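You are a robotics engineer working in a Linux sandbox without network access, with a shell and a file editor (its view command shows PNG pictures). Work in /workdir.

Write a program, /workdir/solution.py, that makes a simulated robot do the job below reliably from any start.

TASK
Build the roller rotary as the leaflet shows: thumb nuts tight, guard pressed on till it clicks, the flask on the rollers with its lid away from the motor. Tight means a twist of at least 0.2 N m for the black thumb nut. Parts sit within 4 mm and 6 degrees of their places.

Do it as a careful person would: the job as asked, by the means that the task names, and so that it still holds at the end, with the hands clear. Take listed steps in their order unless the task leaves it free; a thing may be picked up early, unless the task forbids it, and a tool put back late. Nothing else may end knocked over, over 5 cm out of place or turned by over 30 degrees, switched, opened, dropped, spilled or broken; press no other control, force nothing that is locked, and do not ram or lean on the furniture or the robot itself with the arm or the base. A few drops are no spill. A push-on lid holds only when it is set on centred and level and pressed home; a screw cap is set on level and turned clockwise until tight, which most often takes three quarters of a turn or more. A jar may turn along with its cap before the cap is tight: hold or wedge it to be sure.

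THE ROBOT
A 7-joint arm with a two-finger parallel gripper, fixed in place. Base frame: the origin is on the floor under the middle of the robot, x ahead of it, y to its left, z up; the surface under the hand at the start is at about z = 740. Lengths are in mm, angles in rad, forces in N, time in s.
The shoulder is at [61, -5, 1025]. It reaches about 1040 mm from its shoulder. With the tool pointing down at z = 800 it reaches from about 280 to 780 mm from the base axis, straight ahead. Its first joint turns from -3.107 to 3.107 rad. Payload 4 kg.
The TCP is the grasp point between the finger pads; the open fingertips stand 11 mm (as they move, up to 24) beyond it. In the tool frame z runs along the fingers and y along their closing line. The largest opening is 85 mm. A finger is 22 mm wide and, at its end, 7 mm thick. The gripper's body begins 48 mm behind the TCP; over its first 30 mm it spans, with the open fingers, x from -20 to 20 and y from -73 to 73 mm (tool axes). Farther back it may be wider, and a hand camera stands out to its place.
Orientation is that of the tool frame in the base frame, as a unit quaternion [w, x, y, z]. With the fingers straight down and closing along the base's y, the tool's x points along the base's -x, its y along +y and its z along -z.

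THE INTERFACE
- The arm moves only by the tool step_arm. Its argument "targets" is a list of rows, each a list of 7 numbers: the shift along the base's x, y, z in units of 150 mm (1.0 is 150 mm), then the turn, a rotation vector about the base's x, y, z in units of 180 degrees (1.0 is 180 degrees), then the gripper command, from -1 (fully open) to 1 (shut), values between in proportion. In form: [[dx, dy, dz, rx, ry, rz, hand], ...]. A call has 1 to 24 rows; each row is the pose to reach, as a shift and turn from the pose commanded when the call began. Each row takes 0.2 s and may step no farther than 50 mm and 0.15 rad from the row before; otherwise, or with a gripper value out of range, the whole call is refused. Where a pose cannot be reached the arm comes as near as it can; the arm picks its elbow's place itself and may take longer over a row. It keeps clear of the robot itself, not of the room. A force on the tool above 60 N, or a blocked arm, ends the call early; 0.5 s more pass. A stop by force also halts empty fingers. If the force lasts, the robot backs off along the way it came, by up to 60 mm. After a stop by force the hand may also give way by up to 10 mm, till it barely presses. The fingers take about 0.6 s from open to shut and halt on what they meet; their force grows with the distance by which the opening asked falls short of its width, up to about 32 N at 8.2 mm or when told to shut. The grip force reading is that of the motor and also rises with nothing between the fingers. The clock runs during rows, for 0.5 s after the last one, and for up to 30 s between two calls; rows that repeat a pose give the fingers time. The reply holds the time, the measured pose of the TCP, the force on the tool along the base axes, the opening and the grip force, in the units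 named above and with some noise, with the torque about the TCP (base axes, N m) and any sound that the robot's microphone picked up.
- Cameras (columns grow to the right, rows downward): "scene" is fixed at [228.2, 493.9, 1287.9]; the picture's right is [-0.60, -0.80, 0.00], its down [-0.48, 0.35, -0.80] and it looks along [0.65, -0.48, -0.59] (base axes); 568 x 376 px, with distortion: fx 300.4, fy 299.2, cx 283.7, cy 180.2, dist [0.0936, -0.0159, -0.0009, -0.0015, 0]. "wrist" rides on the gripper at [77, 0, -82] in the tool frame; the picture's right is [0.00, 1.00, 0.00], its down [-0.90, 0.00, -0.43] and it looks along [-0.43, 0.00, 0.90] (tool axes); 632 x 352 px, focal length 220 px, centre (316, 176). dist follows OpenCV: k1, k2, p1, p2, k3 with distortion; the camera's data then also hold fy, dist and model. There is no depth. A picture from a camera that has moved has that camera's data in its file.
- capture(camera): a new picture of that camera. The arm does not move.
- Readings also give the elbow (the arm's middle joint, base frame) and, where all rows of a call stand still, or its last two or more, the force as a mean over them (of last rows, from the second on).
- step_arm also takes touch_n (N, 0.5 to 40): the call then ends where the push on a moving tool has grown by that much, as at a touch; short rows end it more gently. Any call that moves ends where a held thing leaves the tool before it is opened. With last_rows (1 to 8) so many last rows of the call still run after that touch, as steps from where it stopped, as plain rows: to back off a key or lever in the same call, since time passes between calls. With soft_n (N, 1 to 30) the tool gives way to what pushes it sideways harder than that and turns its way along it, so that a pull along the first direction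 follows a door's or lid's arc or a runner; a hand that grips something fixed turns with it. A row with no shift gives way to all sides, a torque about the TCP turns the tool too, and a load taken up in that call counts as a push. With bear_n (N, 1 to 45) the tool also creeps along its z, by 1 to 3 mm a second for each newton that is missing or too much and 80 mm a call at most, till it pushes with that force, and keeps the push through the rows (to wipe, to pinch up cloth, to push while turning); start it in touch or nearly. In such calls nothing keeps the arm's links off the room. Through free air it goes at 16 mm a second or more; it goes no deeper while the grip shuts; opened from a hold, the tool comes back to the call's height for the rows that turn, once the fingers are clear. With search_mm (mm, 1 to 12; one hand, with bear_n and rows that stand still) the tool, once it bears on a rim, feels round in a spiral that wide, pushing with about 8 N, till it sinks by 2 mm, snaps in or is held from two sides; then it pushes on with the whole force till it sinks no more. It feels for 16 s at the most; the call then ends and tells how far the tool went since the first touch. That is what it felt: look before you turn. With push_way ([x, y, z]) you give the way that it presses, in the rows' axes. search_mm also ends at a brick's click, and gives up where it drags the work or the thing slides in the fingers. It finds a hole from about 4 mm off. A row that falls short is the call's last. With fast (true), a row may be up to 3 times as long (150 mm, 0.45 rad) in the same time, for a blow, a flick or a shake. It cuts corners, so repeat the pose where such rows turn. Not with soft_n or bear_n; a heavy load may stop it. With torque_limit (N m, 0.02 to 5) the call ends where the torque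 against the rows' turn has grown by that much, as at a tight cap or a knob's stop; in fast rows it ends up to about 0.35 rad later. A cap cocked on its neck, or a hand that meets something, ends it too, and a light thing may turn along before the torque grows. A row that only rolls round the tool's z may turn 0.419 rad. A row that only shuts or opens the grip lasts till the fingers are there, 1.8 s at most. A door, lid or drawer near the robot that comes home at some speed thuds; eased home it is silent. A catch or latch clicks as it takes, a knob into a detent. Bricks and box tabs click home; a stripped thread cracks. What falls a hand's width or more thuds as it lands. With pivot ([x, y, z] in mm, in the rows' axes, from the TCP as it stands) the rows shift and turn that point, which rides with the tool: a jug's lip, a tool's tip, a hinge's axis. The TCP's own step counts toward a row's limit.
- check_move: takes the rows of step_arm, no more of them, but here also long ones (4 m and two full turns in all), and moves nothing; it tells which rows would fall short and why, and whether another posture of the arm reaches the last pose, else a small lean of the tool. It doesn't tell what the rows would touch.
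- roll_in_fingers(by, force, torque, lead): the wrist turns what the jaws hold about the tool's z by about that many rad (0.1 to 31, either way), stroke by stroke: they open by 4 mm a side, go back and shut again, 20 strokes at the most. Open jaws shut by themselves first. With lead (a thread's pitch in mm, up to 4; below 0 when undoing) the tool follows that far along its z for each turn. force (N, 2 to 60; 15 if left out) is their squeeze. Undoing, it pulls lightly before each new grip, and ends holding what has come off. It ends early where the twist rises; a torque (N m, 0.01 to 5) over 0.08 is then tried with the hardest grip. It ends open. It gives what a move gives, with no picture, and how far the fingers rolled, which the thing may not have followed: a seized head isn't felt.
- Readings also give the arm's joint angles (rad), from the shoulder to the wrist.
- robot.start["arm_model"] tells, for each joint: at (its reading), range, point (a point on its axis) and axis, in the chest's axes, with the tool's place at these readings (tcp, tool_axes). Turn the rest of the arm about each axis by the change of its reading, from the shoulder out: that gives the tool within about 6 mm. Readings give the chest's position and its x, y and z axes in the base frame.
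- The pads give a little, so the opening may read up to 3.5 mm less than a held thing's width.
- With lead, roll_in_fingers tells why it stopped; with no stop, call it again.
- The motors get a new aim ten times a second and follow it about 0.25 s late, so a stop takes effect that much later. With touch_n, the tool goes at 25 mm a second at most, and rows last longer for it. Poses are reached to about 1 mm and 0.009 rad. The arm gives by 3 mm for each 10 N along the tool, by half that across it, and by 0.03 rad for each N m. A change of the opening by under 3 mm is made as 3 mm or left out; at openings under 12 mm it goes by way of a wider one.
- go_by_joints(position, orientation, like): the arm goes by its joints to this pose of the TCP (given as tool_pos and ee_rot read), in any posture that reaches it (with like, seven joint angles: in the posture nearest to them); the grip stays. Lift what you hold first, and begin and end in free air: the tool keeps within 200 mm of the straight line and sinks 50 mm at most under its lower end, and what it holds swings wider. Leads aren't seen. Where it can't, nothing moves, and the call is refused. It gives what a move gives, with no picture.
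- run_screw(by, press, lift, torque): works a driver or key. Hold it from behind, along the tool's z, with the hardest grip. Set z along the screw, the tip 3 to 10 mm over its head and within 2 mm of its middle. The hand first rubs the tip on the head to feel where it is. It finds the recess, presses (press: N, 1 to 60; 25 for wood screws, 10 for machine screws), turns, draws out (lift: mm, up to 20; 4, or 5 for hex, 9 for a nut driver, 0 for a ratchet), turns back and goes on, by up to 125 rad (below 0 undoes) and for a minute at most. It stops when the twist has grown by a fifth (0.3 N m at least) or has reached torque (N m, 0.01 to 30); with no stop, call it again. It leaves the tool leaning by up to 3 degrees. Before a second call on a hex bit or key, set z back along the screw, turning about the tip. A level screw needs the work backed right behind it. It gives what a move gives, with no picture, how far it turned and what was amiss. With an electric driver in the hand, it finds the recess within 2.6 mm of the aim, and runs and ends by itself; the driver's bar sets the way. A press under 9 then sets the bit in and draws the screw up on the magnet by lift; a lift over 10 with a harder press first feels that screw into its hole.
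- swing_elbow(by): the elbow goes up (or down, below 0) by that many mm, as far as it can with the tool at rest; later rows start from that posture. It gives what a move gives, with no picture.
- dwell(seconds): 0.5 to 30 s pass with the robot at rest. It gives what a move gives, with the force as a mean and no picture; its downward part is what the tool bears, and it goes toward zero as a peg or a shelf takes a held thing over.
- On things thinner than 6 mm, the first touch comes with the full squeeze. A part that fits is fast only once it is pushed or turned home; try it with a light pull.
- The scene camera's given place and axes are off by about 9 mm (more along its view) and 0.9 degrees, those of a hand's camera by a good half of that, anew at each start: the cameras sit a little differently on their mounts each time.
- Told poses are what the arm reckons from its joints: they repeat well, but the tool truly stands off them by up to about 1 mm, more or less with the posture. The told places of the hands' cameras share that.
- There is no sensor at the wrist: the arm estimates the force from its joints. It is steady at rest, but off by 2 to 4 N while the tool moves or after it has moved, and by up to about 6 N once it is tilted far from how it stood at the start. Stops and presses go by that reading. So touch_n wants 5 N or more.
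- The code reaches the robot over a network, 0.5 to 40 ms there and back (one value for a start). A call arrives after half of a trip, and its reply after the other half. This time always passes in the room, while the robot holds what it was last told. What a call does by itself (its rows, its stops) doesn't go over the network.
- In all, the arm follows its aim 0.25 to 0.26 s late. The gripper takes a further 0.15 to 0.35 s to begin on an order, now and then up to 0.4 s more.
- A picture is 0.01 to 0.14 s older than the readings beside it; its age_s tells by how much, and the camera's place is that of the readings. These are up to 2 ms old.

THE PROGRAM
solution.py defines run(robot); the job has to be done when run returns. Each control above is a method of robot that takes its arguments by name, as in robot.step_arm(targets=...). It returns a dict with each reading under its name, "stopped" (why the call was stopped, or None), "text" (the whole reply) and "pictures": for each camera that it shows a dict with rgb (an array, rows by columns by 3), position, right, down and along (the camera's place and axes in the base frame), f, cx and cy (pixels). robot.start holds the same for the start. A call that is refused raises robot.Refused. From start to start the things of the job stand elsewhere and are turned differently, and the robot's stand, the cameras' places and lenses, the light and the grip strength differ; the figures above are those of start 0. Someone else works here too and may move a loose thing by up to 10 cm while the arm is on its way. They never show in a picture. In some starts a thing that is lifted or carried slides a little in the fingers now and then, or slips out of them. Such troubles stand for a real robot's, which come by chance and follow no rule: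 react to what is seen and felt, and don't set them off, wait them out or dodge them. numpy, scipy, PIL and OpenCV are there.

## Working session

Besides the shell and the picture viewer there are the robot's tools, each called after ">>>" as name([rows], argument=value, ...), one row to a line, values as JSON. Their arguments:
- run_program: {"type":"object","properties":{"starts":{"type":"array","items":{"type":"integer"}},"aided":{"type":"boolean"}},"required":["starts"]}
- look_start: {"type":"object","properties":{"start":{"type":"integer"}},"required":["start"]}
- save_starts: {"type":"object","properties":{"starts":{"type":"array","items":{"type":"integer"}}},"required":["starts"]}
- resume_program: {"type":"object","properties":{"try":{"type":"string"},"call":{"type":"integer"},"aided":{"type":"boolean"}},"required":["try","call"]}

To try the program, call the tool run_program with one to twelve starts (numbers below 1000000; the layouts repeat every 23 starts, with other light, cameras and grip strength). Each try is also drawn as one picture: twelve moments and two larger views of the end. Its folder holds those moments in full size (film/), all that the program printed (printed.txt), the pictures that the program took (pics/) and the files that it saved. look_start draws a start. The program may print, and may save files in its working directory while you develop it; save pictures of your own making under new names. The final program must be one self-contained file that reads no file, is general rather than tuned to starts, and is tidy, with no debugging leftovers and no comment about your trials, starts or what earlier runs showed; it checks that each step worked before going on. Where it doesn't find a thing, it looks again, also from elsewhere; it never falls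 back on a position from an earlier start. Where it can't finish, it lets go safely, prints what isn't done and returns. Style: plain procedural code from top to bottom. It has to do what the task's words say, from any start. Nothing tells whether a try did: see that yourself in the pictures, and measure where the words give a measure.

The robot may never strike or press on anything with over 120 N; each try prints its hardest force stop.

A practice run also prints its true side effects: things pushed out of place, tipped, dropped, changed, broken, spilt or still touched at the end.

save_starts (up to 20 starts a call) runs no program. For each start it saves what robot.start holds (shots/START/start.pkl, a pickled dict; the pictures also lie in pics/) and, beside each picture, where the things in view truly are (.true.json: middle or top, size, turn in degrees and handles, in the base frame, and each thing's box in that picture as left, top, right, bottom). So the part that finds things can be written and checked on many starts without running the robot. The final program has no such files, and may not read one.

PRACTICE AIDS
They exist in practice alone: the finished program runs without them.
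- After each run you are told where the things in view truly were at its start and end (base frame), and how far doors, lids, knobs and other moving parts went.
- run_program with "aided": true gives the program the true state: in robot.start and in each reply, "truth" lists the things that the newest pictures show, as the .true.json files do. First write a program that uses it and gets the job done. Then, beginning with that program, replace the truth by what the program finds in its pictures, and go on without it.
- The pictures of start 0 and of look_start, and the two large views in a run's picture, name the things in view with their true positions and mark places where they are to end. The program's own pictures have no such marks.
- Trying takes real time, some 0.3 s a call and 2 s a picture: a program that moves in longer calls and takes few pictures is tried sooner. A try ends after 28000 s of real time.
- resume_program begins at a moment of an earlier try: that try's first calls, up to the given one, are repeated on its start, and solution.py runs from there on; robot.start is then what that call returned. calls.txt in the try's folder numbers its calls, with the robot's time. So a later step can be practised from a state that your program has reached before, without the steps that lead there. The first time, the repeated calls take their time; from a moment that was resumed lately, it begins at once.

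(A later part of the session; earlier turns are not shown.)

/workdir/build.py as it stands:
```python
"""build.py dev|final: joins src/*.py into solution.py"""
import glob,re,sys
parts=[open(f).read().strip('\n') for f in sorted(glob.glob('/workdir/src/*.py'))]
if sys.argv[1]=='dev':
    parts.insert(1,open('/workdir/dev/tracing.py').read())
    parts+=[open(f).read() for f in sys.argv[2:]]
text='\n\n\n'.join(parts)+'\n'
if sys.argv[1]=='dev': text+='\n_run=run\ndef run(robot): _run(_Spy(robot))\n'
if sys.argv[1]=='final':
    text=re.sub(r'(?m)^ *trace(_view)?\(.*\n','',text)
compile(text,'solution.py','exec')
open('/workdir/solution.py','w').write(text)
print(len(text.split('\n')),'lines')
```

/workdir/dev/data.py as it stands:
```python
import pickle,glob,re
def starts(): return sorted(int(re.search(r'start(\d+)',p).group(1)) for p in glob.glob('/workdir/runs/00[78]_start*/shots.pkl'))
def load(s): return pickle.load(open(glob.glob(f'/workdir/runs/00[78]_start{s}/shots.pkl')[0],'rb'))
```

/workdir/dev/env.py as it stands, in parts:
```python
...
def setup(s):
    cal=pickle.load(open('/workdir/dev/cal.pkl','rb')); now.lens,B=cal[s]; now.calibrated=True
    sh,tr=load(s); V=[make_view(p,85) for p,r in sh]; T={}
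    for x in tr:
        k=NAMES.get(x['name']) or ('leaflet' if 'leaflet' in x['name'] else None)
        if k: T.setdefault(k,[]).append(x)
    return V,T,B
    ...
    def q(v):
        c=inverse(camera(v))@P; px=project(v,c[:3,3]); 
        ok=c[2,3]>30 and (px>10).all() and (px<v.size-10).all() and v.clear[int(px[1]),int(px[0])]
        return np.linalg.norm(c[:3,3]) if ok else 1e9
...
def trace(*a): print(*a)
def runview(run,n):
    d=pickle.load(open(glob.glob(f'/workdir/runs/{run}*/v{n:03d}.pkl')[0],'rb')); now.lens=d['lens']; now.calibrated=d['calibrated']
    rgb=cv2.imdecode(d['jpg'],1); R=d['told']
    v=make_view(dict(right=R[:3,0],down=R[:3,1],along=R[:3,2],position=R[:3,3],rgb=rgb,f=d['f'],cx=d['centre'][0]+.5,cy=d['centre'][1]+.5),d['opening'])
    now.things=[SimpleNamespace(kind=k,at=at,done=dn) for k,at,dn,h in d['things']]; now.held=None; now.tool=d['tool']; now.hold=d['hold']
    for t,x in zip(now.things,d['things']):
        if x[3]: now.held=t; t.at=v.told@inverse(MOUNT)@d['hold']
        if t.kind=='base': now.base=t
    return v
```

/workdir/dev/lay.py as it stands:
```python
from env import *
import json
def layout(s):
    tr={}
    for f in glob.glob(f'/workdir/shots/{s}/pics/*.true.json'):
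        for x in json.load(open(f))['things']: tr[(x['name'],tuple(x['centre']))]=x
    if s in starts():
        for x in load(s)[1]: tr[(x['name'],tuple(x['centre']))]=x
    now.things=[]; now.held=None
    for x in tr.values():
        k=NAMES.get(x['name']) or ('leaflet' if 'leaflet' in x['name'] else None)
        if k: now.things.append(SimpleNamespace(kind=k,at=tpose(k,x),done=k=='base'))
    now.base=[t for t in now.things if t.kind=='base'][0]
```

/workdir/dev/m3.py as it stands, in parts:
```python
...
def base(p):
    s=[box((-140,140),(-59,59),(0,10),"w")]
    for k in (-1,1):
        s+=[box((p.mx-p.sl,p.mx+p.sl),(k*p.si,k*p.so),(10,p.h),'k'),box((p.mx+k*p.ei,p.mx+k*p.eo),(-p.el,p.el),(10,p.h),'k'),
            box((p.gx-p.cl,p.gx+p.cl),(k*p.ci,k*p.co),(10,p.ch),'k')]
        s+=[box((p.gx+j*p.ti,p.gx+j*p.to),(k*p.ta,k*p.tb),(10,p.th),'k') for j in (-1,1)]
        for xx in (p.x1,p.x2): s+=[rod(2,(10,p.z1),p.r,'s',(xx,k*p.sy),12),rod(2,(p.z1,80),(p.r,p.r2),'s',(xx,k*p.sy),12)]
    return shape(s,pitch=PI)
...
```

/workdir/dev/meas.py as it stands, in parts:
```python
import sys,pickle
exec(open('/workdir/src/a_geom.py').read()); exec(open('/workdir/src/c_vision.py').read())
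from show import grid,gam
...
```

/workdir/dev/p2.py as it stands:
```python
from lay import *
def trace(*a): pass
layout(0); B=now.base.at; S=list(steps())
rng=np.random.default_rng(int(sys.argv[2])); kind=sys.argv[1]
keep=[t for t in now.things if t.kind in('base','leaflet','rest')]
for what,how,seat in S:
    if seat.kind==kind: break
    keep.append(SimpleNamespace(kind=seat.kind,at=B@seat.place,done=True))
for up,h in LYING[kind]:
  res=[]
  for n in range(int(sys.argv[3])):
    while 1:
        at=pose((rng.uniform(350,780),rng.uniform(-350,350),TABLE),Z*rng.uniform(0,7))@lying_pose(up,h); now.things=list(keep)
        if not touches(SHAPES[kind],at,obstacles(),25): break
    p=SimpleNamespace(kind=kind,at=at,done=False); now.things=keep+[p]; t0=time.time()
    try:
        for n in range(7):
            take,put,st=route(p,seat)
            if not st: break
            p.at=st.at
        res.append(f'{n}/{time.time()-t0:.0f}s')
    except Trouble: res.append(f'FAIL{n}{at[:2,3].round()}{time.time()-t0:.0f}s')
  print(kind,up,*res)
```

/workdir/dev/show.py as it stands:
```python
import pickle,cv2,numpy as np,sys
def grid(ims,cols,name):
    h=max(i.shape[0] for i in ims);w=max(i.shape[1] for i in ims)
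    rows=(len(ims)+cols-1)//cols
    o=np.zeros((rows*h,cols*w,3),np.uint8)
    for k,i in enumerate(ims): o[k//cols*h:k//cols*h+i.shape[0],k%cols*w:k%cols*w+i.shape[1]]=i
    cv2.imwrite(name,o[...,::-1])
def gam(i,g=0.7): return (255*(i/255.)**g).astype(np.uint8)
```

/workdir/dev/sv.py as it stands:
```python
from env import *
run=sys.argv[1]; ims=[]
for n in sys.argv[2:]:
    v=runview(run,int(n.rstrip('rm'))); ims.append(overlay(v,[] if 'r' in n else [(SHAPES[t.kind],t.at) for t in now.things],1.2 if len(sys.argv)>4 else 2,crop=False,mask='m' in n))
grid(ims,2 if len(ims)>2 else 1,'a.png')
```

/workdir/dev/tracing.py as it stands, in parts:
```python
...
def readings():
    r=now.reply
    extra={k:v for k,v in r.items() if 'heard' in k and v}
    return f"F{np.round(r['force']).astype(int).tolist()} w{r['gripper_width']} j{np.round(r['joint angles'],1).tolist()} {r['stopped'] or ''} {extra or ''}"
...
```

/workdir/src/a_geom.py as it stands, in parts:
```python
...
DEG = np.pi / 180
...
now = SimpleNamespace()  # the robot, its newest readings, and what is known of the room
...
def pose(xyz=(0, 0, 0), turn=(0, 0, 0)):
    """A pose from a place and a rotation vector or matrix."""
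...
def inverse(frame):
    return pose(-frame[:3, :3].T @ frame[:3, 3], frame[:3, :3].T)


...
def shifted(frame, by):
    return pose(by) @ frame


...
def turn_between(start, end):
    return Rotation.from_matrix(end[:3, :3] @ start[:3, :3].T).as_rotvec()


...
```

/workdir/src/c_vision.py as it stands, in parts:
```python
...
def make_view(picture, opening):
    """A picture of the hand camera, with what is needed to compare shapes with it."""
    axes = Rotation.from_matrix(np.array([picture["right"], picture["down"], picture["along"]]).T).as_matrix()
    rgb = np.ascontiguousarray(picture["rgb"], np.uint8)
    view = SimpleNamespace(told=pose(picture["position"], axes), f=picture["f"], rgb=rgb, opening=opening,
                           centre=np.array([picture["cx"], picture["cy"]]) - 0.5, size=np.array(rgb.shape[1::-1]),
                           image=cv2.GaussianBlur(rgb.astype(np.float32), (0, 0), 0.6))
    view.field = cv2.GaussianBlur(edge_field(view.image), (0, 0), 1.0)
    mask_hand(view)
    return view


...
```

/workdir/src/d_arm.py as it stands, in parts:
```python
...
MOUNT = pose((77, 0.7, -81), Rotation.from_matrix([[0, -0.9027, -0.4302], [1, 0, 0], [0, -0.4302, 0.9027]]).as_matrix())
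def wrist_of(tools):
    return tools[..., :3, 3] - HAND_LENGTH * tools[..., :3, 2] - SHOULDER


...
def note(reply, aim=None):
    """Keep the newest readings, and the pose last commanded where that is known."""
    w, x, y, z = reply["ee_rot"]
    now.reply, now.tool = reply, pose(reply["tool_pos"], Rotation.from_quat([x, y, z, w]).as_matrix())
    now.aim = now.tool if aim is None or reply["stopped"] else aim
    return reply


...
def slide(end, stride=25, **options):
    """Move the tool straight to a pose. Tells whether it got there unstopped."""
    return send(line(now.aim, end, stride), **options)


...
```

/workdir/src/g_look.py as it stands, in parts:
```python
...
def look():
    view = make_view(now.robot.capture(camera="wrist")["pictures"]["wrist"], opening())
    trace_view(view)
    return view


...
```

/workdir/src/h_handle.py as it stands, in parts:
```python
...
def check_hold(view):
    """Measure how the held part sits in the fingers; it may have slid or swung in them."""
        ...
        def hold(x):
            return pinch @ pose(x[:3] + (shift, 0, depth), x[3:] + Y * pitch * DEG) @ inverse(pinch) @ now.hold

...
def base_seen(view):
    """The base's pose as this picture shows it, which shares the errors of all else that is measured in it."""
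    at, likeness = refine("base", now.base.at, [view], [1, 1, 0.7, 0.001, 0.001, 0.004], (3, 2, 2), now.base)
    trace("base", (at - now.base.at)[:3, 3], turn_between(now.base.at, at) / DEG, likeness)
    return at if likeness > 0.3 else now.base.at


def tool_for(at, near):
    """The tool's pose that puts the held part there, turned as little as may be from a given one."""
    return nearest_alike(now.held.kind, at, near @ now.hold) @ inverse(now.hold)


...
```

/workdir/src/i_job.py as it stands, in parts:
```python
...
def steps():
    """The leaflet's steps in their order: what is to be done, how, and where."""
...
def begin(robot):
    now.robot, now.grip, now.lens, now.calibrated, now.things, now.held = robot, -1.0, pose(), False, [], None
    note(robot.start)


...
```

```bash
cd /workdir/runs && grep -v ' send \| travel \|hold2\|admit' 013_start121/log.txt | cut -c1-130 | sed -n '14,62p' | grep -v ' view'; grep ' view' 013_start121/log.txt | sed -n '16,24p' | tr '\n' ' '; grep -B3 'insert roller 0' 013_start121/log.txt | grep insert | head -1; grep ' view' 013_start121/log.txt | awk -F'[|[]' '$2>450 && $2<470' | tr '\n' ' '
```

```text
[62|158] survey [-3.9   9.85 -9.48] [('base', [642.0, -55.0, 740.0]), ('leaflet', [882.0, -568.0, 742.0]), ('leaflet', [863.0, -66
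[62|158] route motor [ 421.24 -211.45  759.89] direct [array([76.81,  0.15,  0.04]), array([72.79,  0.  , -0.  ])] 61.50 61.50
[68|161] follow motor [ 0.36  0.47 -0.07] [ 0.14 -0.04  0.05] 0.80
[71|164] follow motor [-0.34 -0.14  0.35] [ 0.01 -0.02  0.09] 0.78
[77|170] hold (0, 0, 0) [-3.   -0.01  2.76] [ 0.   -4.53 -0.03] 0.63
[77|170] hold (0, 0, 0) [-3.   -0.01  2.76] [ 0.   -4.53 -0.03] 0.63
[77|170] held 0.92 [-2.9   0.07 -1.66] [ 0.03  0.75 -0.05]
[77|170] base [0.02 0.51 0.12] [-0.01  0.    0.02] 0.74
[80|173] insert motor 0 short 7.12 [-0.09 -0.22]
[80|175] hold (0, 0, 0) [ 0.17  0.03 -0.48] [ 0.03  0.49 -0.03] 0.88
[80|175] held 0.88 [ 0.18  0.03 -0.45] [ 0.03  0.49 -0.03]
[80|175] base [ 0.14  0.56 -0.23] [-0.   -0.    0.04] 0.77
[83|177] insert motor 1 short 7.95 [ 0.02 -0.31]
[84|178] hold (0, 0, 0) [-0.19 -0.05  0.08] [-0.02  0.87  0.01] 0.90
[84|178] held 0.90 [-0.19 -0.05  0.12] [-0.02  0.87  0.01]
[84|178] base [ 0.05  0.71 -0.17] [-0.    0.   -0.01] 0.76
[86|181] insert motor 2 short 1.12 [0.26 1.6 ]
[89|184] base [-0.08  0.64  0.21] [-0.    0.    0.02] 0.70
[89|184] seated motor [-1.08  0.48 -0.19] [ 1.1  -0.83  0.22] 0.86 ('TRUE', [-0.0, 0.5, 0.0])
[89|184] route block [456.48 -31.17 738.87] direct [array([-168.82,    0.06,    0.01]), array([162.79,   0.  ,  -0.  ])] 40 32
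[96|188] follow block [-0.65 -0.52  0.03] [ 0.01 -0.01 -0.21] 0.93
[99|191] follow block [0.09 0.02 0.24] [ 0.03 -0.02  0.01] 0.81
[104|197] hold (0, 0, 0) [-3.08  0.14  1.13] [ 0.01 -0.65 -0.01] 0.75
[104|197] hold (0, 0, 0) [-3.08  0.14  1.13] [ 0.01 -0.65 -0.01] 0.75
[104|197] held 0.84 [-3.66  0.15  1.59] [ 0.   -0.55 -0.03]
[104|198] base [-0.58  0.52 -0.34] [-0.    0.01 -0.03] 0.81
[106|200] insert block 0 short 70.67 [0.28 0.48]
[107|202] hold (0, 0, 0) [0.13 0.02 0.6 ] [ 0.   -0.33 -0.05] 0.86
[107|202] held 0.86 [-0.12  0.02  0.58] [ 0.   -0.33 -0.05]
[107|202] base [-0.42  0.2  -0.59] [-0.01  0.   -0.05] 0.83
[110|204] insert block 1 short 70.31 [-0.13 -0.3 ]
[110|206] hold (0, 0, 0) [ 0.05  0.03 -0.12] [-0.   -0.45 -0.04] 0.71
[110|206] hold (0, 0, 0) [ 0.05  0.03 -0.12] [-0.   -0.45 -0.04] 0.71
[110|206] held 0.71 [-0.31  0.03 -0.15] [-0.   -0.45 -0.04]
[110|206] base [-0.53  0.25 -0.14] [-0.    0.01 -0.04] 0.82
[113|209] insert block 2 short 69.59 [ 0.02 -0.12]
[114|210] hold (0, 0, 0) [-0.14  0.01  0.27] [-0.01 -0.35 -0.03] 0.73
[77|170] view 16 call 40 [80|174] view 17 call 44 [84|178] view 18 call 48 [89|184] view 19 call 53 [96|188] view 20 call 56 [99|191] view 21 call 59 [104|197] view 22 call 63 [107|202] view 23 call 67 [110|206] view 24 call 71 [406|472] insert roller 0 short 13.54 [-0.12  0.02]
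[451|507] view 79 call 308 [458|515] view 80 call 312 [462|518] view 81 call 316 [465|523] view 82 call 320 [468|528] view 83 call 324 
```

```bash
cd /workdir/dev && python sv.py 013_start121 17 22 23 81
```

```text
(no output)
```

View /workdir/dev/a.png

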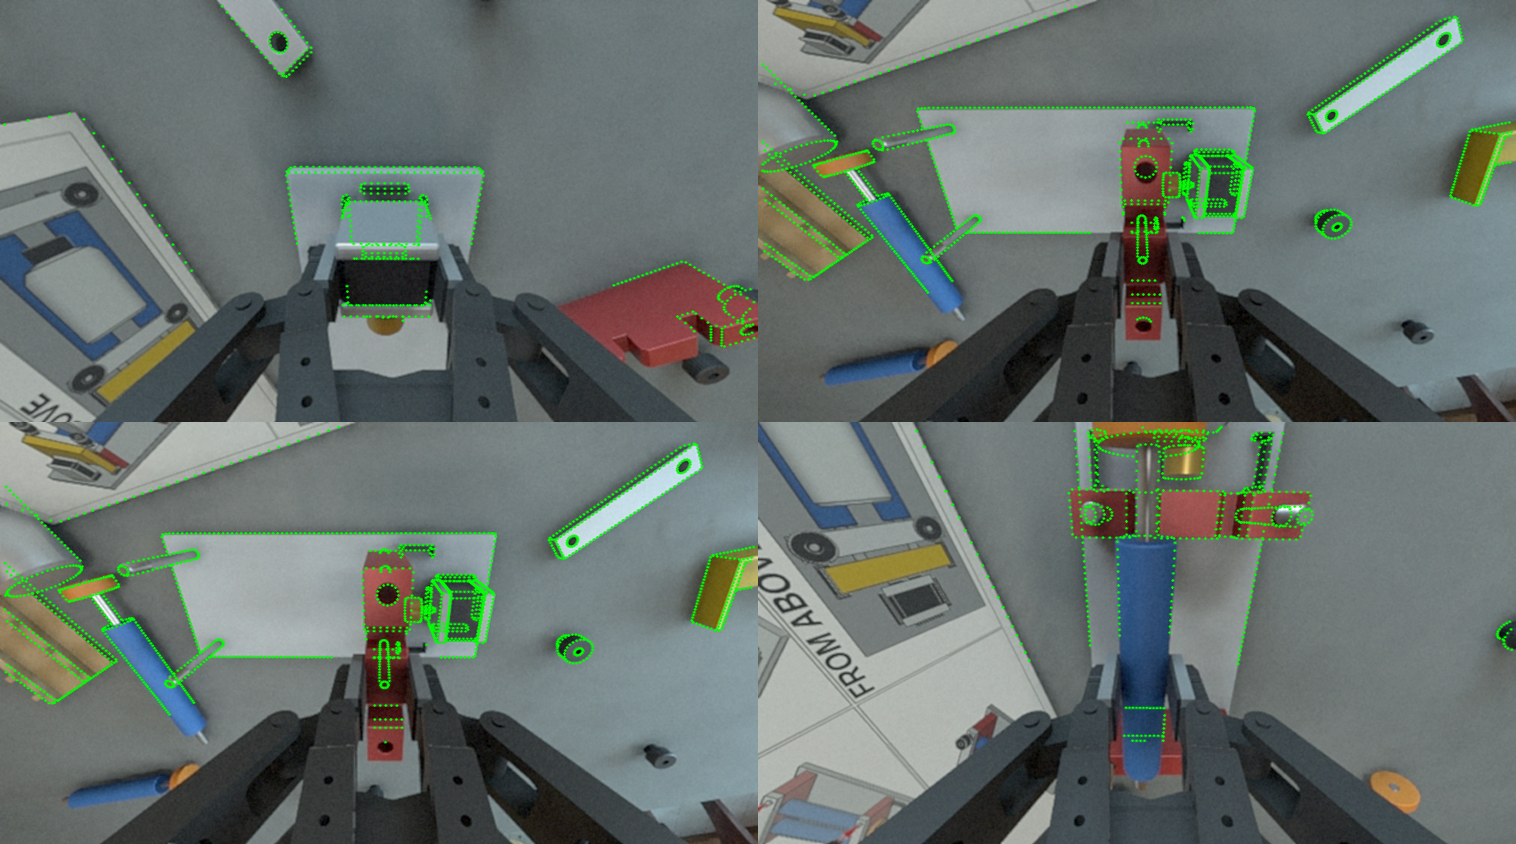

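```bash
cd /workdir/dev && python - <<'E'
from env import *
for s in (116,117,118,119,121,122,125,129,130,132,135,136):
    ms=[]
    for n in (3,16,22):
        d=pickle.load(open(f'/workdir/runs/013_start{s}/v{n:03d}.pkl','rb')); ms.append(inverse(d['tool'])@d['told'])
    print(s,ms[0][:3,3],ms[1][:3,3],turn_between(MOUNT,ms[0])/DEG,turn_between(MOUNT,ms[1])/DEG,d['f'],d['centre'],d['lens'][:3,3])
E
```

```text
116 [ 77.03   0.63 -80.89] [ 77.22   0.58 -80.92] [-0.06  0.08 -0.05] [ 0.   -0.08 -0.04] 220.0 [315.5 175.5] [  1.76  -1.71 -11.33]
117 [ 76.87   0.38 -80.86] [ 77.26   0.66 -80.56] [ 0.03 -0.08  0.05] [-0.14  0.02  0.01] 220.0 [315.5 175.5] [-3.87  2.51  4.78]
118 [ 76.94   0.8  -80.68] [ 76.77   0.86 -80.71] [-0.07 -0.1   0.09] [-0.07 -0.05  0.05] 220.0 [315.5 175.5] [  7.25  -1.41 -10.02]
119 [ 77.09   1.14 -80.8 ] [ 76.93   0.81 -80.78] [0.03 0.   0.02] [ 0.02 -0.05 -0.03] 220.0 [315.5 175.5] [ 0.69 -2.51 -2.71]
121 [ 79.93   0.72 -79.58] [ 80.06   0.77 -79.64] [ 0.11 -0.09 -0.01] [ 0.1  -0.17 -0.03] 220.0 [315.5 175.5] [-3.9   9.85 -9.48]
122 [ 76.84   0.8  -80.94] [ 76.95   0.75 -81.15] [-0.01 -0.01  0.04] [-0.01  0.03  0.05] 220.0 [315.5 175.5] [ 1.46  4.26 -0.97]
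125 [ 76.3    0.98 -79.4 ] [ 76.3    0.76 -79.52] [ 0.09 -0.04  0.04] [-0.05 -0.03 -0.02] 220.0 [315.5 175.5] [  4.47   1.16 -14.9 ]
129 [ 77.1    1.28 -81.  ] [ 77.21   1.03 -81.27] [0.03 0.02 0.06] [ 0.   -0.03 -0.02] 220.0 [315.5 175.5] [-2.89  2.58 -2.46]
130 [ 77.03   0.56 -81.18] [ 76.88   0.65 -80.91] [ 0.09 -0.17 -0.03] [ 0.05 -0.1  -0.01] 220.0 [315.5 175.5] [-1.69  5.93 -0.43]
132 [ 76.89   0.87 -81.01] [ 76.85   0.58 -80.9 ] [ 0.02 -0.03  0.17] [-0.02  0.04  0.12] 220.0 [315.5 175.5] [-4.45  2.79  7.82]
135 [ 76.88   0.9  -80.83] [ 76.74   0.4  -81.13] [ 0.01 -0.08 -0.13] [ 0.04  0.06 -0.15] 220.0 [315.5 175.5] [-5.13 -3.52  8.18]
136 [ 76.87   1.   -80.92] [ 77.15   1.06 -81.03] [0.1  0.06 0.06] [ 0.22  0.11 -0.03] 220.0 [315.5 175.5] [ 3.11 -2.38  0.88]
```

```bash
cd /workdir/runs && awk -F'[|[]' '$2>=439 && $2<=472' 013_start129/log.txt | grep -v 'hold\|view' | cut -c1-200; echo; awk -F'[|[]' '$2>=457 && $2<=516' 013_start130/log.txt | grep -v 'hold\|view' | cut -c1-200; echo;  awk -F'[|[]' '$2>=485 && $2<=511' 013_start117/log.txt | grep -v 'hold\|view' | cut -c1-200
```

```text
[441|664] send 7 {} [-0.22  0.5  -0.64] [-4.45  3.5  -2.76] F[1, -1, 1] w25.2 j[0.2, 1.2, -0.0, 0.3, 0.0, 1.6, 0.0]  
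[441|665] held 0.76 [0.18 0.51 1.17] [ 0.01  5.06 -0.  ]
[441|665] base [-0.11 -0.   -0.1 ] [ 0.    0.   -0.02] 0.50
[442|667] send 4 {} [0.01 0.66 0.11] [ 0.92  2.18 -4.59] F[2, -1, 1] w25.2 j[0.2, 1.4, -0.0, 0.0, 0.0, 1.8, 0.0]  
[443|667] send 3 {'touch_n': 12} [-19.91  -4.13  12.31] [ 1.39 -1.78 -4.57] F[1, -1, 1] w25.2 j[0.2, 1.4, -0.0, 0.0, 0.0, 1.8, 0.0]  
[443|667] insert nut 0 short 6.31 [-19.91  -4.13]
[444|668] send 1 {} [-0.28  0.   -0.29] [ 0.92  2.18 -4.59] F[1, -1, 0] w25.2 j[0.2, 1.3, -0.0, 0.2, 0.0, 1.8, 0.0]  
[444|669] held 0.75 [-0.48 -0.17  0.23] [-0.01 -1.94  0.  ]
[444|669] base [-0.17  0.12 -0.2 ] [ 0.    0.01 -0.01] 0.50
[445|670] send 3 {} [0.34 0.3  1.23] [-2.61 -2.78 -4.66] F[0, -1, 0] w25.2 j[0.2, 1.3, -0.0, 0.1, 0.0, 1.8, 0.0]  
[446|671] send 2 {'touch_n': 12} [-6.92 -1.34  7.73] [-3.88 -8.97 -4.58] F[0, 0, 0] w25.2 j[0.2, 1.4, 0.0, 0.0, 0.0, 1.8, 0.0]  
[446|671] insert nut 1 short 1.73 [-6.92 -1.34]
[470|701] roll -2.00 2.62 2 F[1, -1, 1] w0.0 j[0.2, 1.3, 0.2, 0.1, -0.2, 1.8, -0.7] the grip shut on nothing 
[472|702] send 3 {} [0. 0. 0.] [0. 0. 0.] F[1, -1, 1] w45.6 j[0.2, 1.3, 0.2, 0.1, -0.2, 1.8, -0.7]  

[457|625] send 6 {} [ 0.04 -0.06 -0.09] [-0.37  1.99 -1.32] F[-1, 2, 2] w25.5 j[0.3, 0.7, -0.1, 1.6, 0.0, 0.9, -0.1]  
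[457|625] travel 25 0 0
[460|628] send 9 {} [-0.07 -0.43 -2.54] [-3.71  6.8  -1.67] F[0, 0, 1] w25.5 j[0.3, 1.3, -0.0, 0.1, 0.0, 1.7, -0.0]  
[460|628] held 0.73 [-0.51 -0.33  0.75] [-0.    1.23  0.  ]
[460|628] base [-0.26 -0.05 -0.95] [0.   0.01 0.02] 0.53
[462|629] send 2 {} [-0.18  0.44 -0.25] [-1.95  1.31 -1.66] F[0, 0, 1] w25.5 j[0.3, 1.4, -0.0, 0.0, 0.0, 1.8, -0.0]  
[463|632] send 2 {'touch_n': 12} [-1.87 -0.9   6.35] [-1.42 -2.66 -1.92] F[-7, -1, 11] w25.2 j[0.3, 1.4, -0.0, 0.0, 0.0, 1.8, -0.0]  
[463|632] insert nut 0 short 0.35 [-1.87 -0.9 ]
[513|708] roll -6.90 3.96 5 F[1, 2, 3] w0.0 j[0.4, 1.3, 0.9, 0.1, -0.8, 1.7, 1.4] the grip shut on nothing 
[515|709] send 3 {} [-0.1  0.4  0. ] [0. 0. 0.] F[1, 2, 3] w46.3 j[0.4, 1.3, 0.9, 0.1, -0.8, 1.7, 1.4]  
[516|710] send 5 {} [-0.19  0.64  0.75] [0. 0. 0.] F[0, 1, 2] w46.3 j[0.4, 1.2, 0.9, 0.2, -0.8, 1.8, 1.5]  
[516|710] base [-0.44  0.11 -0.16] [0.   0.   0.12] 0.12
[516|710] seated nut [-0.31  0.16 -0.18] [-0.54  0.4  -0.01] 0.12 ('TRUE', [-0.3, -0.8, 6.8])
[516|710] route nut [458.67 200.84 739.68] direct [array([-150.23,    0.  ,    0.  ]), array([-179.96,    0.  ,   -0.  ])] 46 46
[516|710] travel 0 0 0

[485|776] send 7 {} [ 0.54 -0.71 -0.54] [-2.   -0.   -6.33] F[0, -3, 0] w25.6 j[0.0, 1.0, 0.0, 0.9, 0.0, 1.3, -0.0]  
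[485|776] held 0.65 [-1.15  0.44  0.86] [-0.02  0.92 -0.  ]
[485|776] base [-0.41 -0.23 -0.44] [0.01 0.   0.04] 0.51
[486|777] send 2 {} [-0.25 -0.34 -0.81] [ 3.52  0.32 -6.36] F[0, 0, 3] w25.6 j[0.0, 1.0, -0.0, 0.9, -0.0, 1.3, -0.0]  
[488|780] send 2 {'touch_n': 12} [ 0.85 -0.64  7.29] [ 1.5  -5.68 -8.34] F[-1, -1, 12] w25.2 j[0.0, 1.0, -0.0, 0.9, 0.0, 1.3, -0.0]  
[488|780] insert nut 0 short 1.29 [ 0.85 -0.64]
[510|815] roll -3.80 2.97 2 F[2, -2, 0] w0.0 j[-0.0, 1.0, -0.1, 0.9, 0.0, 1.3, 0.1] the grip shut on nothing 
[511|817] send 3 {} [0. 0. 0.] [0. 0. 0.] F[2, -2, 0] w46.4 j[-0.0, 1.0, -0.1, 0.9, 0.0, 1.3, 0.1]  
```

```bash
cd /workdir/runs && for s in 116 119 121 125 132 135; do echo == $s; grep -A12 'TROUBLE.*\(left the tool\|not laid\)' 013_start$s/log.txt | grep 'TROUBLE\|admit\|HEARD' | cut -c1-100; done; grep -h ' held ' 013_start1{16,17,18,19,22,29,30,32,35,36}/log.txt | python -c "
import sys,re,numpy as np
for l in sys.stdin:
    v=[float(x) for x in re.findall(r'-?\d+\.\d*',l.split('held')[1])]
    if np.linalg.norm(v[1:4])>3 or abs(v[5])>3 or v[0]<.62: print(l.strip())
"
```

```text
== 116
[194|267] TROUBLE the bar did not come up (stopped in row 5: the held thing left the tool; the comma
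== 119
[81|163] TROUBLE the motor did not come up (stopped in row 6: the held thing left the tool; the comm
[287|335] TROUBLE the arm was stopped on its way (stopped in row 11: the held thing left the tool; t
[300|343] admit bar [681. -45. 745.] 0.75
[952|1399] TROUBLE the arm was stopped on its way (stopped in row 5: the held thing left the tool; t
[964|1406] admit nut [636. 299. 761.] 0.85
[964|1407] TROUBLE no grasp gets the nut to its place
== 121
[204|283] TROUBLE the block did not come up (stopped in row 6: the held thing left the tool; the com
[217|291] admit block [ 397. -183.  739.] 0.84
== 125
[359|407] TROUBLE the roller did not come up (stopped in row 6: the held thing left the tool; the co
[386|424] TROUBLE the arm was stopped on its way (stopped in row 5: the held thing left the tool; th
== 132
[1084|1634] TROUBLE the arm was stopped on its way (stopped in row 7: the held thing left the tool; 
[1096|1641] admit guard [663. -16. 752.] 0.62
[1182|1691] TROUBLE the guard was not laid down (stopped in row 4: the force on the tool changed by 
[1287|1771] TROUBLE the arm was stopped on its way (stopped in row 5: the held thing left the tool; 
[1300|1778] admit flask [815. 357. 767.] 0.79
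== 135
[196|279] TROUBLE the bar did not come up (stopped in row 6: the held thing left the tool; the comma
[176|255] held 0.84 [-0.41  0.12  3.09] [0.01 1.31 0.07]Traceback (most recent call last):
  File "<string>", line 5, in <module>
    if np.linalg.norm(v[1:4])>3 or abs(v[5])>3 or v[0]<.62: print(l.strip())
                                       ~^^^
IndexError: list index out of range
```

```bash
cd /workdir/dev && python p2.py nut 0 5; python p2.py bar 0 4;  python p2.py block 0 4; python p2.py motor 0 4; python p2.py flask 0 4; python - <<'E'
from env import *
m=pickle.load(open('/workdir/shots/0/start.pkl','rb'))['arm_model']; d=pickle.load(open('/workdir/shots/0/start.pkl','rb'))
def fk(q):
    T=pose(m['tcp'],np.array(m['tool_axes']).T)
    for k in range(6,-1,-1): T=pose(m['point'][k],np.array(m['axis'][k])*(q[k]-m['at'][k]))@pose(-np.array(m['point'][k]))@T
    return shifted(T,d['chest position'])
print(fk(m['at'])[:3,3],d['tool_pos'])
for j3 in (-.9,-.4,0,.4,.9): print(j3,[np.linalg.norm(wrist_of(fk([.3,1.4,j3,j4,-j3*.9,1.75,0]))).round(1) for j4 in (.035,.1,.2,.3,.4,.5)])
E
```

```text
nut [0. 0. 1.] 0/0s 0/0s 1/1s 0/0s 0/0s
nut [-0. -0. -1.] FAIL0[403. 119.]1s FAIL0[615. -81.]1s FAIL0[646. -78.]1s FAIL0[504.  50.]1s FAIL0[ 606. -113.]1s
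nut [1. 0. 0.] 2/1s 1/1s 2/1s 1/1s 1/1s
bar [0. 0. 1.] 0/0s 0/0s 0/0s 0/0s
bar [0. 1. 0.] FAIL0[479. -54.]0s FAIL0[403. 119.]0s FAIL0[ 606. -113.]0s FAIL0[ 733. -191.]0s
block [0. 0. 1.] 0/0s 0/0s 0/0s 0/0s
block [0. 1. 0.] 2/3s 2/2s 2/2s 2/3s
block [-0. -0. -1.] 2/2s 2/2s 2/2s 2/2s
block [1. 0. 0.] 1/1s 1/1s 2/3s 1/1s
motor [0. 0. 1.] 0/0s 0/0s 0/0s 0/0s
motor [1. 0. 0.] 1/0s 1/0s 1/0s 1/0s
flask [0. 0. 1.] 0/0s 0/0s 0/0s 0/0s
flask [1. 0. 0.] 0/0s 0/0s 0/0s 0/0s
[ 457.   -52.5 1101.6] [456.8, -52.6, 1101.6]
-0.9 [np.float64(735.3), np.float64(734.2), np.float64(731.2), np.float64(726.3), np.float64(719.6), np.float64(711.2)]
-0.4 [np.float64(735.3), np.float64(734.4), np.float64(731.5), np.float64(726.8), np.float64(720.3), np.float64(712.1)]
0 [np.float64(735.4), np.float64(734.6), np.float64(731.9), np.float64(727.4), np.float64(721.1), np.float64(713.1)]
0.4 [np.float64(735.4), np.float64(734.8), np.float64(732.3), np.float64(728.0), np.float64(721.9), np.float64(714.1)]
0.9 [np.float64(735.6), np.float64(735.0), np.float64(732.7), np.float64(728.7), np.float64(722.8), np.float64(715.2)]
```

```bash
cd /workdir && python - <<'E'
import re
for p in ('src/c_vision.py','src/h_handle.py'):
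    s=open(p).read(); s=s.replace('MOUNT','now.mount'); open(p,'w').write(s)
p='src/d_arm.py'; s=open(p).read()
s=re.sub(r'MOUNT = .*\n','',s); open(p,'w').write(s)
p='src/c_vision.py'; s=open(p).read()
s=s.replace('''    view.field = cv2''','''    now.mounts.append(inverse(now.tool) @ view.told)
    now.mount = pose(np.mean(now.mounts, axis=0)[:3, 3], Rotation.from_matrix(np.array(now.mounts)[:, :3, :3]).mean().as_matrix())
    view.field = cv2''')
open(p,'w').write(s)
p='src/i_job.py'; s=open(p).read()
s=s.replace('''    note(robot.start)''','''    now.mounts = []
    note(robot.start)''')
open(p,'w').write(s)
p='dev/env.py'; s=open(p).read()
s=s.replace("    rgb=cv2.imdecode(d['jpg'],1); R=d['told']\n","    rgb=cv2.imdecode(d['jpg'],1); R=d['told']; now.tool=d['tool']\n    if getattr(now,'run',None)!=run: now.mounts=[]; now.run=run\n").replace('MOUNT','now.mount')
s=s.replace("V=[make_view(p,85) for p,r in sh]","now.mounts=[]; V=[(note(r),make_view(p,85))[1] for p,r in sh]")
s=s.replace("    return v\n","    now.truth=d.get('truth')\n    return v\n") if 'now.truth' not in s else s
open(p,'w').write(s)
E
cat > dev/resume.py <<'E'
import glob
def restore(robot,run,n):
    begin(robot)
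    f=lambda n: pickle.load(open(glob.glob(f'/workdir/runs/{run}*/v{n:03d}.pkl')[0],'rb'))
    now.mounts=[inverse(f(k)['tool'])@f(k)['told'] for k in range(1,12)]; now.mount=now.mounts[0]
    d=f(n); now.lens=d['lens']; now.calibrated=True
    now.things=[SimpleNamespace(kind=k,at=at,done=dn) for k,at,dn,h in d['things']]; now.hold=d['hold']
    for t,x in zip(now.things,d['things']):
        if x[3]: now.held=t; now.width=now.reply['gripper_width']
    now.base=[t for t in now.things if t.kind=='base'][0]; now.grip=1. if now.held else 1-now.reply['gripper_width']/42.5 if now.reply['gripper_width']<85 else -1.
E
cat > dev/x.py <<'E'
def spin_rows(t,ang,dz=0):
    n=int(abs(ang)/.41)+1
    rows=[[0,0,dz*k/n/150,*map(float,now.aim[:3,2]*ang*k/n/np.pi),now.grip] for k in range(1,n+1)]
    return rows
def twist(ang,**o):
    out=True
    for part in range(int(abs(ang)/2.9)+1):
        a=ang/(int(abs(ang)/2.9)+1)
        note(now.robot.step_arm(targets=spin_rows(now.aim,a),**o),now.aim@pose(turn=Z*a))
def run(robot):
    restore(robot,'013_start117',VIEW)
    part=now.held; seat=list(steps())[7][2]
    twist(-2.3); trace('wound',readings())
    view=look(); check_hold(view); B=base_seen(view)
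    now.hold=pose(now.hold[:3,3],pose(turn=Y*np.pi)[:3,:3])
    tool=tool_for(B@inverse(now.base.at)@seat.at,now.aim); trace('hold',now.hold[:3,3])
    for off in ((0,0),(1,0),(-1,0),(0,1),(0,-1),(2,0),(-2,0),(0,2),(3,0),(0,-3)):
        t=shifted(tool,(*off,0))
        slide(shifted(t,5*Z)); slide(shifted(t,-3.5*Z),3); z0=now.tool[2,3]
        out=[f'{off} z {z0-t[2,3]:.1f} F{now.reply["force"]}']; turned=0
        for k in range(4):
            twist(1.15); turned+=1.15; low=now.aim; z=now.tool[2,3]
            slide(pose((*low[:2,3],z+2.5),low[:3,:3])); up=now.tool[2,3]-z; out.append(f'|{z-t[2,3]:.1f} up {up:.1f} Fz {now.reply["force"][2]:.0f}')
            slide(low)
        trace('EXP',*out)
        slide(pose((*low[:2,3],z+1),low[:3,:3])); twist(-turned); slide(shifted(t,6*Z)); trace('EXP free',now.tool[2,3]-t[2,3],readings())
E
grep -B6 'insert nut 0' runs/013_start117/log.txt | grep view | head -1
```

```text
[524|827] view 52 call 176
```

```bash
cd /workdir && awk -F'[|[]' '$2>=228 && $2<=237' runs/013_start117/log.txt | grep view; sed -n '138,150p' runs/013_start117/calls.txt | tr '\n' ';'
```

```text
[233|299] view 44 call 143
138 226.7 s step_arm;139 226.8 s capture;140 228.6 s step_arm;141 230.3 s step_arm;142 232.9 s step_arm;143 232.9 s capture;144 234.0 s step_arm;145 235.6 s step_arm;146 300.8 s roll_in_fingers;147 373.7 s roll_in_fingers;148 433.9 s roll_in_fingers;149 471.2 s roll_in_fingers;150 472.8 s step_arm;
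```

```bash
cd /workdir && sed -i 's/VIEW/44/' dev/x.py && python build.py dev dev/resume.py dev/x.py
```

```text
1462 lines
```

>>> resume_program(try="013_start117", call=143, aided=true)

```text
start 117: the program ran to its end; ended at 439 s after 182 calls; force stops 0; side effects: roll nut11 is still touched; picture: runs/014_start117/film.png
truly, at the start (base frame, mm): rotary base middle [658.0, -40.0, 780.0], turned -90.0 degrees; drive motor middle [682.0, -228.0, 761.0], turned 168.0 degrees; bearing block middle [448.0, -58.0, 765.0], turned -158.0 degrees; keeper bar middle [730.0, -314.0, 745.0], turned 175.0 degrees; bearing block middle [587.0, -477.0, 765.0], turned 17.0 degrees; keeper bar middle [611.0, -411.0, 745.0], turned -179.0 degrees; blue roller middle [570.0, 278.0, 755.0], turned -73.0 degrees; blue roller middle [761.0, 275.0, 765.0], turned -86.0 degrees; steel flask middle [463.0, 50.0, 767.0], turned 82.0 degrees; black thumb nut middle [781.0, -5.0, 750.0], turned -143.0 degrees; black thumb nut middle [449.0, -139.0, 750.0], turned 66.0 degrees; black thumb nut middle [574.0, 135.0, 750.0], turned -23.0 degrees; black thumb nut middle [595.0, -299.0, 750.0], turned -74.0 degrees; wheel guard middle [478.0, -236.0, 751.0], turned 89.0 degrees
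truly, at the end (base frame, mm): rotary base middle [658.0, -39.0, 780.0], turned -90.0 degrees; drive motor middle [658.0, 58.0, 773.0], turned -90.0 degrees; bearing block middle [658.0, 8.0, 777.0], turned 180.0 degrees; keeper bar middle [658.0, 8.0, 807.0], turned 180.0 degrees; bearing block middle [658.0, -156.0, 777.0], turned 0.0 degrees; keeper bar middle [658.0, -156.0, 807.0], turned 180.0 degrees; blue roller middle [679.0, -64.0, 793.0], turned -90.0 degrees; blue roller middle [637.0, -65.0, 793.0], turned -90.0 degrees; steel flask middle [463.0, 50.0, 767.0], turned 82.0 degrees; black thumb nut middle [781.0, -5.0, 750.0], turned -143.0 degrees; black thumb nut middle [449.0, -139.0, 750.0], turned 66.0 degrees; black thumb nut middle [574.0, 135.0, 750.0], turned -23.0 degrees; black thumb nut middle [617.0, 3.0, 833.0], turned 87.0 degrees; wheel guard middle [478.0, -236.0, 751.0], turned 89.0 degrees; rotary leaflet middle [929.0, -77.0, 873.0], turned -90.0 degrees; roller rest middle [767.0, 274.0, 749.0], turned -86.0 degrees
truly, parts that move: brown gift box lid flap turns from 90 (shut) to 0 (open) degrees: 0 at the start, 0 to 0 on the way, 0 at the end; brown gift box left lid wing turns from 90 (shut) to 0 (open) degrees: 0 at the start, 0 to 0 on the way, 0 at the end
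```

```bash
cd /workdir && grep 'EXP\|wound\|HEARD\| hold \[' runs/014_start117/log.txt | cut -c1-230
```

```text
[235|130] wound F[0, 0, 0] w25.2 j[-0.5, 1.0, -1.1, 1.3, 0.9, 1.3, 1.7]  
[235|131] hold [-0.35  0.34 31.35]
[249|176] EXP (0, 0) z 3.4 F[-2.7, -2.2, 11.7] |2.9 up 0.1 Fz -7 |2.7 up 0.0 Fz -6 |2.4 up 0.1 Fz -7 |2.2 up 0.0 Fz -8
[256|196] EXP free 6.93 F[1, -1, 0] w25.2 j[-0.5, 1.0, -1.1, 1.4, 0.9, 1.3, 1.7]  
[269|227] EXP (1, 0) z 4.6 F[-4.4, -2.2, 13.2] |4.1 up 0.0 Fz -5 |3.6 up 0.0 Fz -7 |3.3 up 0.0 Fz -7 |3.3 up 0.1 Fz -7
[276|243] EXP free 6.63 F[2, -1, -1] w25.2 j[-0.5, 1.2, -1.4, 1.3, 1.2, 1.5, 1.5]  
[289|283] EXP (-1, 0) z 5.4 F[0.0, -2.4, 14.0] |5.1 up 0.0 Fz -6 |4.6 up 0.1 Fz -4 |4.2 up 0.1 Fz -6 |3.9 up 0.0 Fz -6
[296|301] EXP free 6.63 F[1, -2, 0] w25.2 j[-0.5, 1.0, -1.1, 1.4, 0.9, 1.3, 1.7]  
[310|350] EXP (0, 1) z 6.4 F[-4.0, -2.8, 18.1] |4.0 up 0.0 Fz -5 |3.4 up 0.0 Fz -4 |3.1 up 0.1 Fz -4 |2.8 up 0.0 Fz -6
[316|372] EXP free 6.83 F[2, 0, 0] w25.2 j[-0.5, 1.0, -1.0, 1.4, 0.9, 1.3, 1.7]  
[329|418] EXP (0, -1) z 4.3 F[-1.0, -1.1, 10.6] |3.4 up 0.0 Fz -4 |2.7 up 0.1 Fz -5 |2.5 up 0.0 Fz -7 |2.4 up 0.0 Fz -8
[337|442] EXP free 6.53 F[1, 0, -1] w25.2 j[-0.5, 1.0, -1.1, 1.3, 0.9, 1.3, 1.7]  
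[351|485] EXP (2, 0) z 2.4 F[-4.1, -3.6, 12.3] |2.1 up 0.1 Fz -3 |1.7 up 0.0 Fz -4 |1.5 up 0.0 Fz -3 |1.2 up 0.0 Fz -6
[357|508] EXP free 6.73 F[2, -1, 0] w25.2 j[-0.5, 1.0, -1.0, 1.3, 0.9, 1.3, 1.7]  
[371|543] EXP (-2, 0) z 3.0 F[-1.3, -2.0, 10.2] |2.0 up 0.0 Fz -6 |1.7 up 0.0 Fz -6 |1.2 up 0.0 Fz -6 |1.0 up 0.0 Fz -6
[377|557] EXP free 6.03 F[1, 0, 0] w25.2 j[-0.5, 1.0, -1.1, 1.4, 0.9, 1.3, 1.7]  
[391|599] EXP (0, 2) z 2.5 F[-1.9, 0.8, 11.5] |1.9 up 0.0 Fz -4 |1.5 up 0.0 Fz -7 |1.0 up 0.0 Fz -4 |1.1 up 0.1 Fz -5
[397|617] EXP free 6.43 F[0, 0, 1] w25.2 j[-0.5, 1.2, -1.4, 1.3, 1.2, 1.5, 1.5]  
[412|657] EXP (3, 0) z 2.8 F[-0.8, -0.9, 11.0] |2.5 up 2.5 Fz 1 |2.6 up 2.2 Fz 1 |2.6 up 0.0 Fz -2 |2.1 up 0.0 Fz 3
[419|677] EXP free 5.83 F[2, -2, 1] w25.2 j[-0.5, 1.0, -1.1, 1.3, 0.9, 1.3, 1.7]  
[432|712] EXP (0, -3) z 3.6 F[-3.0, -1.6, 12.9] |2.9 up 3.3 Fz 1 |3.0 up 3.0 Fz 0 |2.5 up 0.0 Fz -2 |2.5 up 0.0 Fz -5
[439|727] EXP free 5.93 F[1, 0, -1] w25.2 j[-0.5, 1.0, -1.1, 1.4, 0.9, 1.3, 1.7]  
```

```bash
cd /workdir/runs && cat > ../dev/held.py <<'E'
import sys,re,numpy as np
for f in sys.argv[1:]:
    kind=''
    for l in open(f+'/log.txt'):
        if ' route ' in l: kind=l.split()[2]
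        if re.match(r'\[\S+\] held ',l):
            v=[float(x) for x in re.findall(r'-?\d+\.\d*',l.split('held')[1])]
            if np.linalg.norm(v[1:4])>2.5 or abs(v[5])>2.5 or v[0]<.62: print(f[-3:],kind,l.strip())
E
python ../dev/held.py 013_start1{16,17,18,19,22,29,30,32,35,36} | cut -c1-90; grep -h 'seated' 013_start1{16,18,22,32,35,36}/log.txt | python -c "
import sys,re,numpy as np
R={}
for l in sys.stdin:
    k=l.split()[2]; v=[float(x) for x in re.findall(r'-?\d+\.\d*',l.split('seated')[1])]; R.setdefault(k,[]).append((v+[np.nan]*3)[:10])
np.set_printoptions(precision=1,suppress=True,linewidth=200)
for k,v in R.items(): v=np.array(v); print(k,'mean',np.nanmean(v,0),'maxabs',np.nanmax(abs(v),0),'minlike',v[:,6].min())
"; grep -h 'insert' 013_start1{16,17,18,19,22,29,32,35,36}/log.txt | awk '{a[$3]=a[$3]" "$6} END{for(k in a) print k,a[k]}'
```

```text
116 roller [156|239] held 0.85 [-0.08  0.08  2.66] [0.01 1.42 0.13]
116 roller [176|255] held 0.84 [-0.41  0.12  3.09] [0.01 1.31 0.07]
116 nut [487|643] held 0.83 [ 0.79  0.19 -0.03] [0.   4.95 0.  ]
116 nut [963|1570] held 0.79 [1.32 0.27 0.09] [-0.    5.19 -0.  ]
117 nut [732|1233] held 0.74 [-0.4   0.37 -2.66] [ 0.   -4.88  0.  ]
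118 roller [162|223] held 0.77 [-0.36 -0.32  2.48] [-0.01  0.91  0.18]
119 nut [737|1025] held 0.82 [ 2.21  0.17 -0.55] [0.   6.97 0.  ]
122 nut [459|629] held 0.82 [-0.99  0.45 -1.15] [ 0.01 -4.15  0.  ]
122 nut [888|1384] held 0.78 [-0.94  0.42 -2.72] [ 0.01 -6.14  0.  ]
122 flask [1219|1913] held 0.94 [0.19 0.46 3.27] [ 0.    0.09 -0.14]
129 roller [153|235] held 0.81 [-0.26  0.26  2.56] [ 0.03  1.17 -0.2 ]
129 roller [173|250] held 0.82 [4.34 0.22 0.04] [-0.    0.56 -0.08]
129 roller [176|254] held 0.85 [-3.83  0.06 -0.25] [-0.02 -7.06  0.18]
129 nut [238|311] held 0.80 [-0.38  0.35  1.58] [0.   5.11 0.  ]
129 nut [441|665] held 0.76 [0.18 0.51 1.17] [ 0.01  5.06 -0.  ]
129 nut [487|715] held 0.87 [2.02 0.01 1.21] [-0.01  7.98 -0.  ]
129 nut [505|731] held 0.71 [-0.74  0.06 -2.83] [-0.   -6.36 -0.  ]
129 guard [968|1522] held 0.75 [-2.77  0.36  4.77] [-0.01 -2.02  0.13]
129 flask [1013|1571] held 0.82 [-0.3   0.28  3.04] [-0.02  3.63 -0.  ]
130 nut [442|614] held 0.89 [-0.09 -0.25  1.02] [0.01 4.15 0.  ]
130 nut [532|722] held 0.78 [-0.67 -0.26 -2.41] [ 0.   -5.28  0.  ]
130 nut [572|771] held 0.83 [-0.56 -0.27 -2.62] [-0.   -5.48  0.  ]
132 roller [183|259] held 0.90 [-0.04  0.5   0.85] [ 0.03 -3.24 -0.07]
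132 guard [1059|1620] held 0.88 [ 0.22  0.99 -0.02] [-0.03 -2.68 -0.19]
132 guard [1179|1689] held 0.59 [ 2.64  0.15 -4.54] [-0.04 19.05 -0.02]
135 flask [1222|1840] held 0.89 [ 0.31 -0.9  -2.79] [ 0.04 -2.17 -0.22]
136 nut [632|900] held 0.81 [0.05 0.32 1.55] [-0.01  6.63 -0.  ]
motor mean [ 0.  -0.1  0.2  0.   0.1 -0.1  0.7  0.4 -0.4  0. ] maxabs [0.5 0.5 0.9 0.7 0.4 0.3 0.8 0.9 0.9 0. ] minlike 0.65
block mean [-0.2  0.4 -1.4  0.1  0.3 -0.2  0.9 -0.1  0.3  0. ] maxabs [1.4 1.6 2.4 1.  1.1 0.4 1.  0.8 1.4 0. ] minlike 0.89
roller mean [-0.4  0.1  0.9  0.   0.  -0.   0.8 -1.1  0.3  0. ] maxabs [2.4 0.8 2.  0.7 0.1 0.3 0.8 2.5 0.9 0. ] minlike 0.68
bar mean [-0.1 -0.2  1.1  0.  -0.6  0.   0.9  0.2 -0.1  0. ] maxabs [1.1 0.6 1.7 0.2 1.3 0.4 0.9 1.3 1.4 0. ] minlike 0.84
nut mean [ 0.1 -0.1 -0.5 -0.1 -0.2 -0.   0.8  0.5  0.  -0.2] maxabs [0.8 0.8 1.1 0.6 0.8 0.1 0.9 1.  1.  0.2] minlike 0.26
guard mean [ 0.2 -0.1  0.3  0.2 -0.1  0.1  1.   0.3  0.   0.2] maxabs [0.5 1.  1.6 0.4 0.5 0.2 1.  0.6 0.8 0.8] minlike 0.96
flask mean [ 0.1  0.1  0.1 -0.3 -0.1 -0.2  0.7  0.7  0.3  0.3] maxabs [1.5 0.6 0.6 1.3 0.3 0.4 0.8 1.3 1.2 0.3] minlike 0.6
guard  -0.83 -0.64 6.03 -1.17 3.97 -0.86 -1.75 -0.98 -1.27 -1.04
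flask  1.43 0.11 1.07 0.89 0.15 1.23 1.58 -0.14
nut  0.56 1.29 0.71 0.97 0.59 1.29 -0.24 2.37 1.67 0.73 1.13 0.02 1.07 1.87 2.32 0.13 1.93 -0.27 3.31 -0.13 6.31 1.73 3.32 0.04 0.49 0.02 0.77 0.98 0.29 0.15 -0.23 1.70 0.59 0.64 0.25 -0.23
block  0.08 0.04 0.41 0.46 0.15 -0.25 0.43 0.75 0.33 -0.20 -0.19 0.10 0.39 1.07 -0.00 -0.13 0.35 -0.14
motor  0.08 0.33 -0.08 0.73 -0.07 -0.18 0.59 -0.77 0.15
roller  -0.18 -0.75 0.57 0.61 2.68 0.39 1.83 1.36 0.77 1.24 2.15 -0.78 14.36 1.63 0.46 0.46 -0.50 1.07 0.02 0.30
bar  -0.24 0.78 -0.67 0.07 0.18 0.80 -0.33 0.09 1.02 1.16 0.50 17.43 0.95 0.30 0.05 0.44 0.45 0.27 0.63
```

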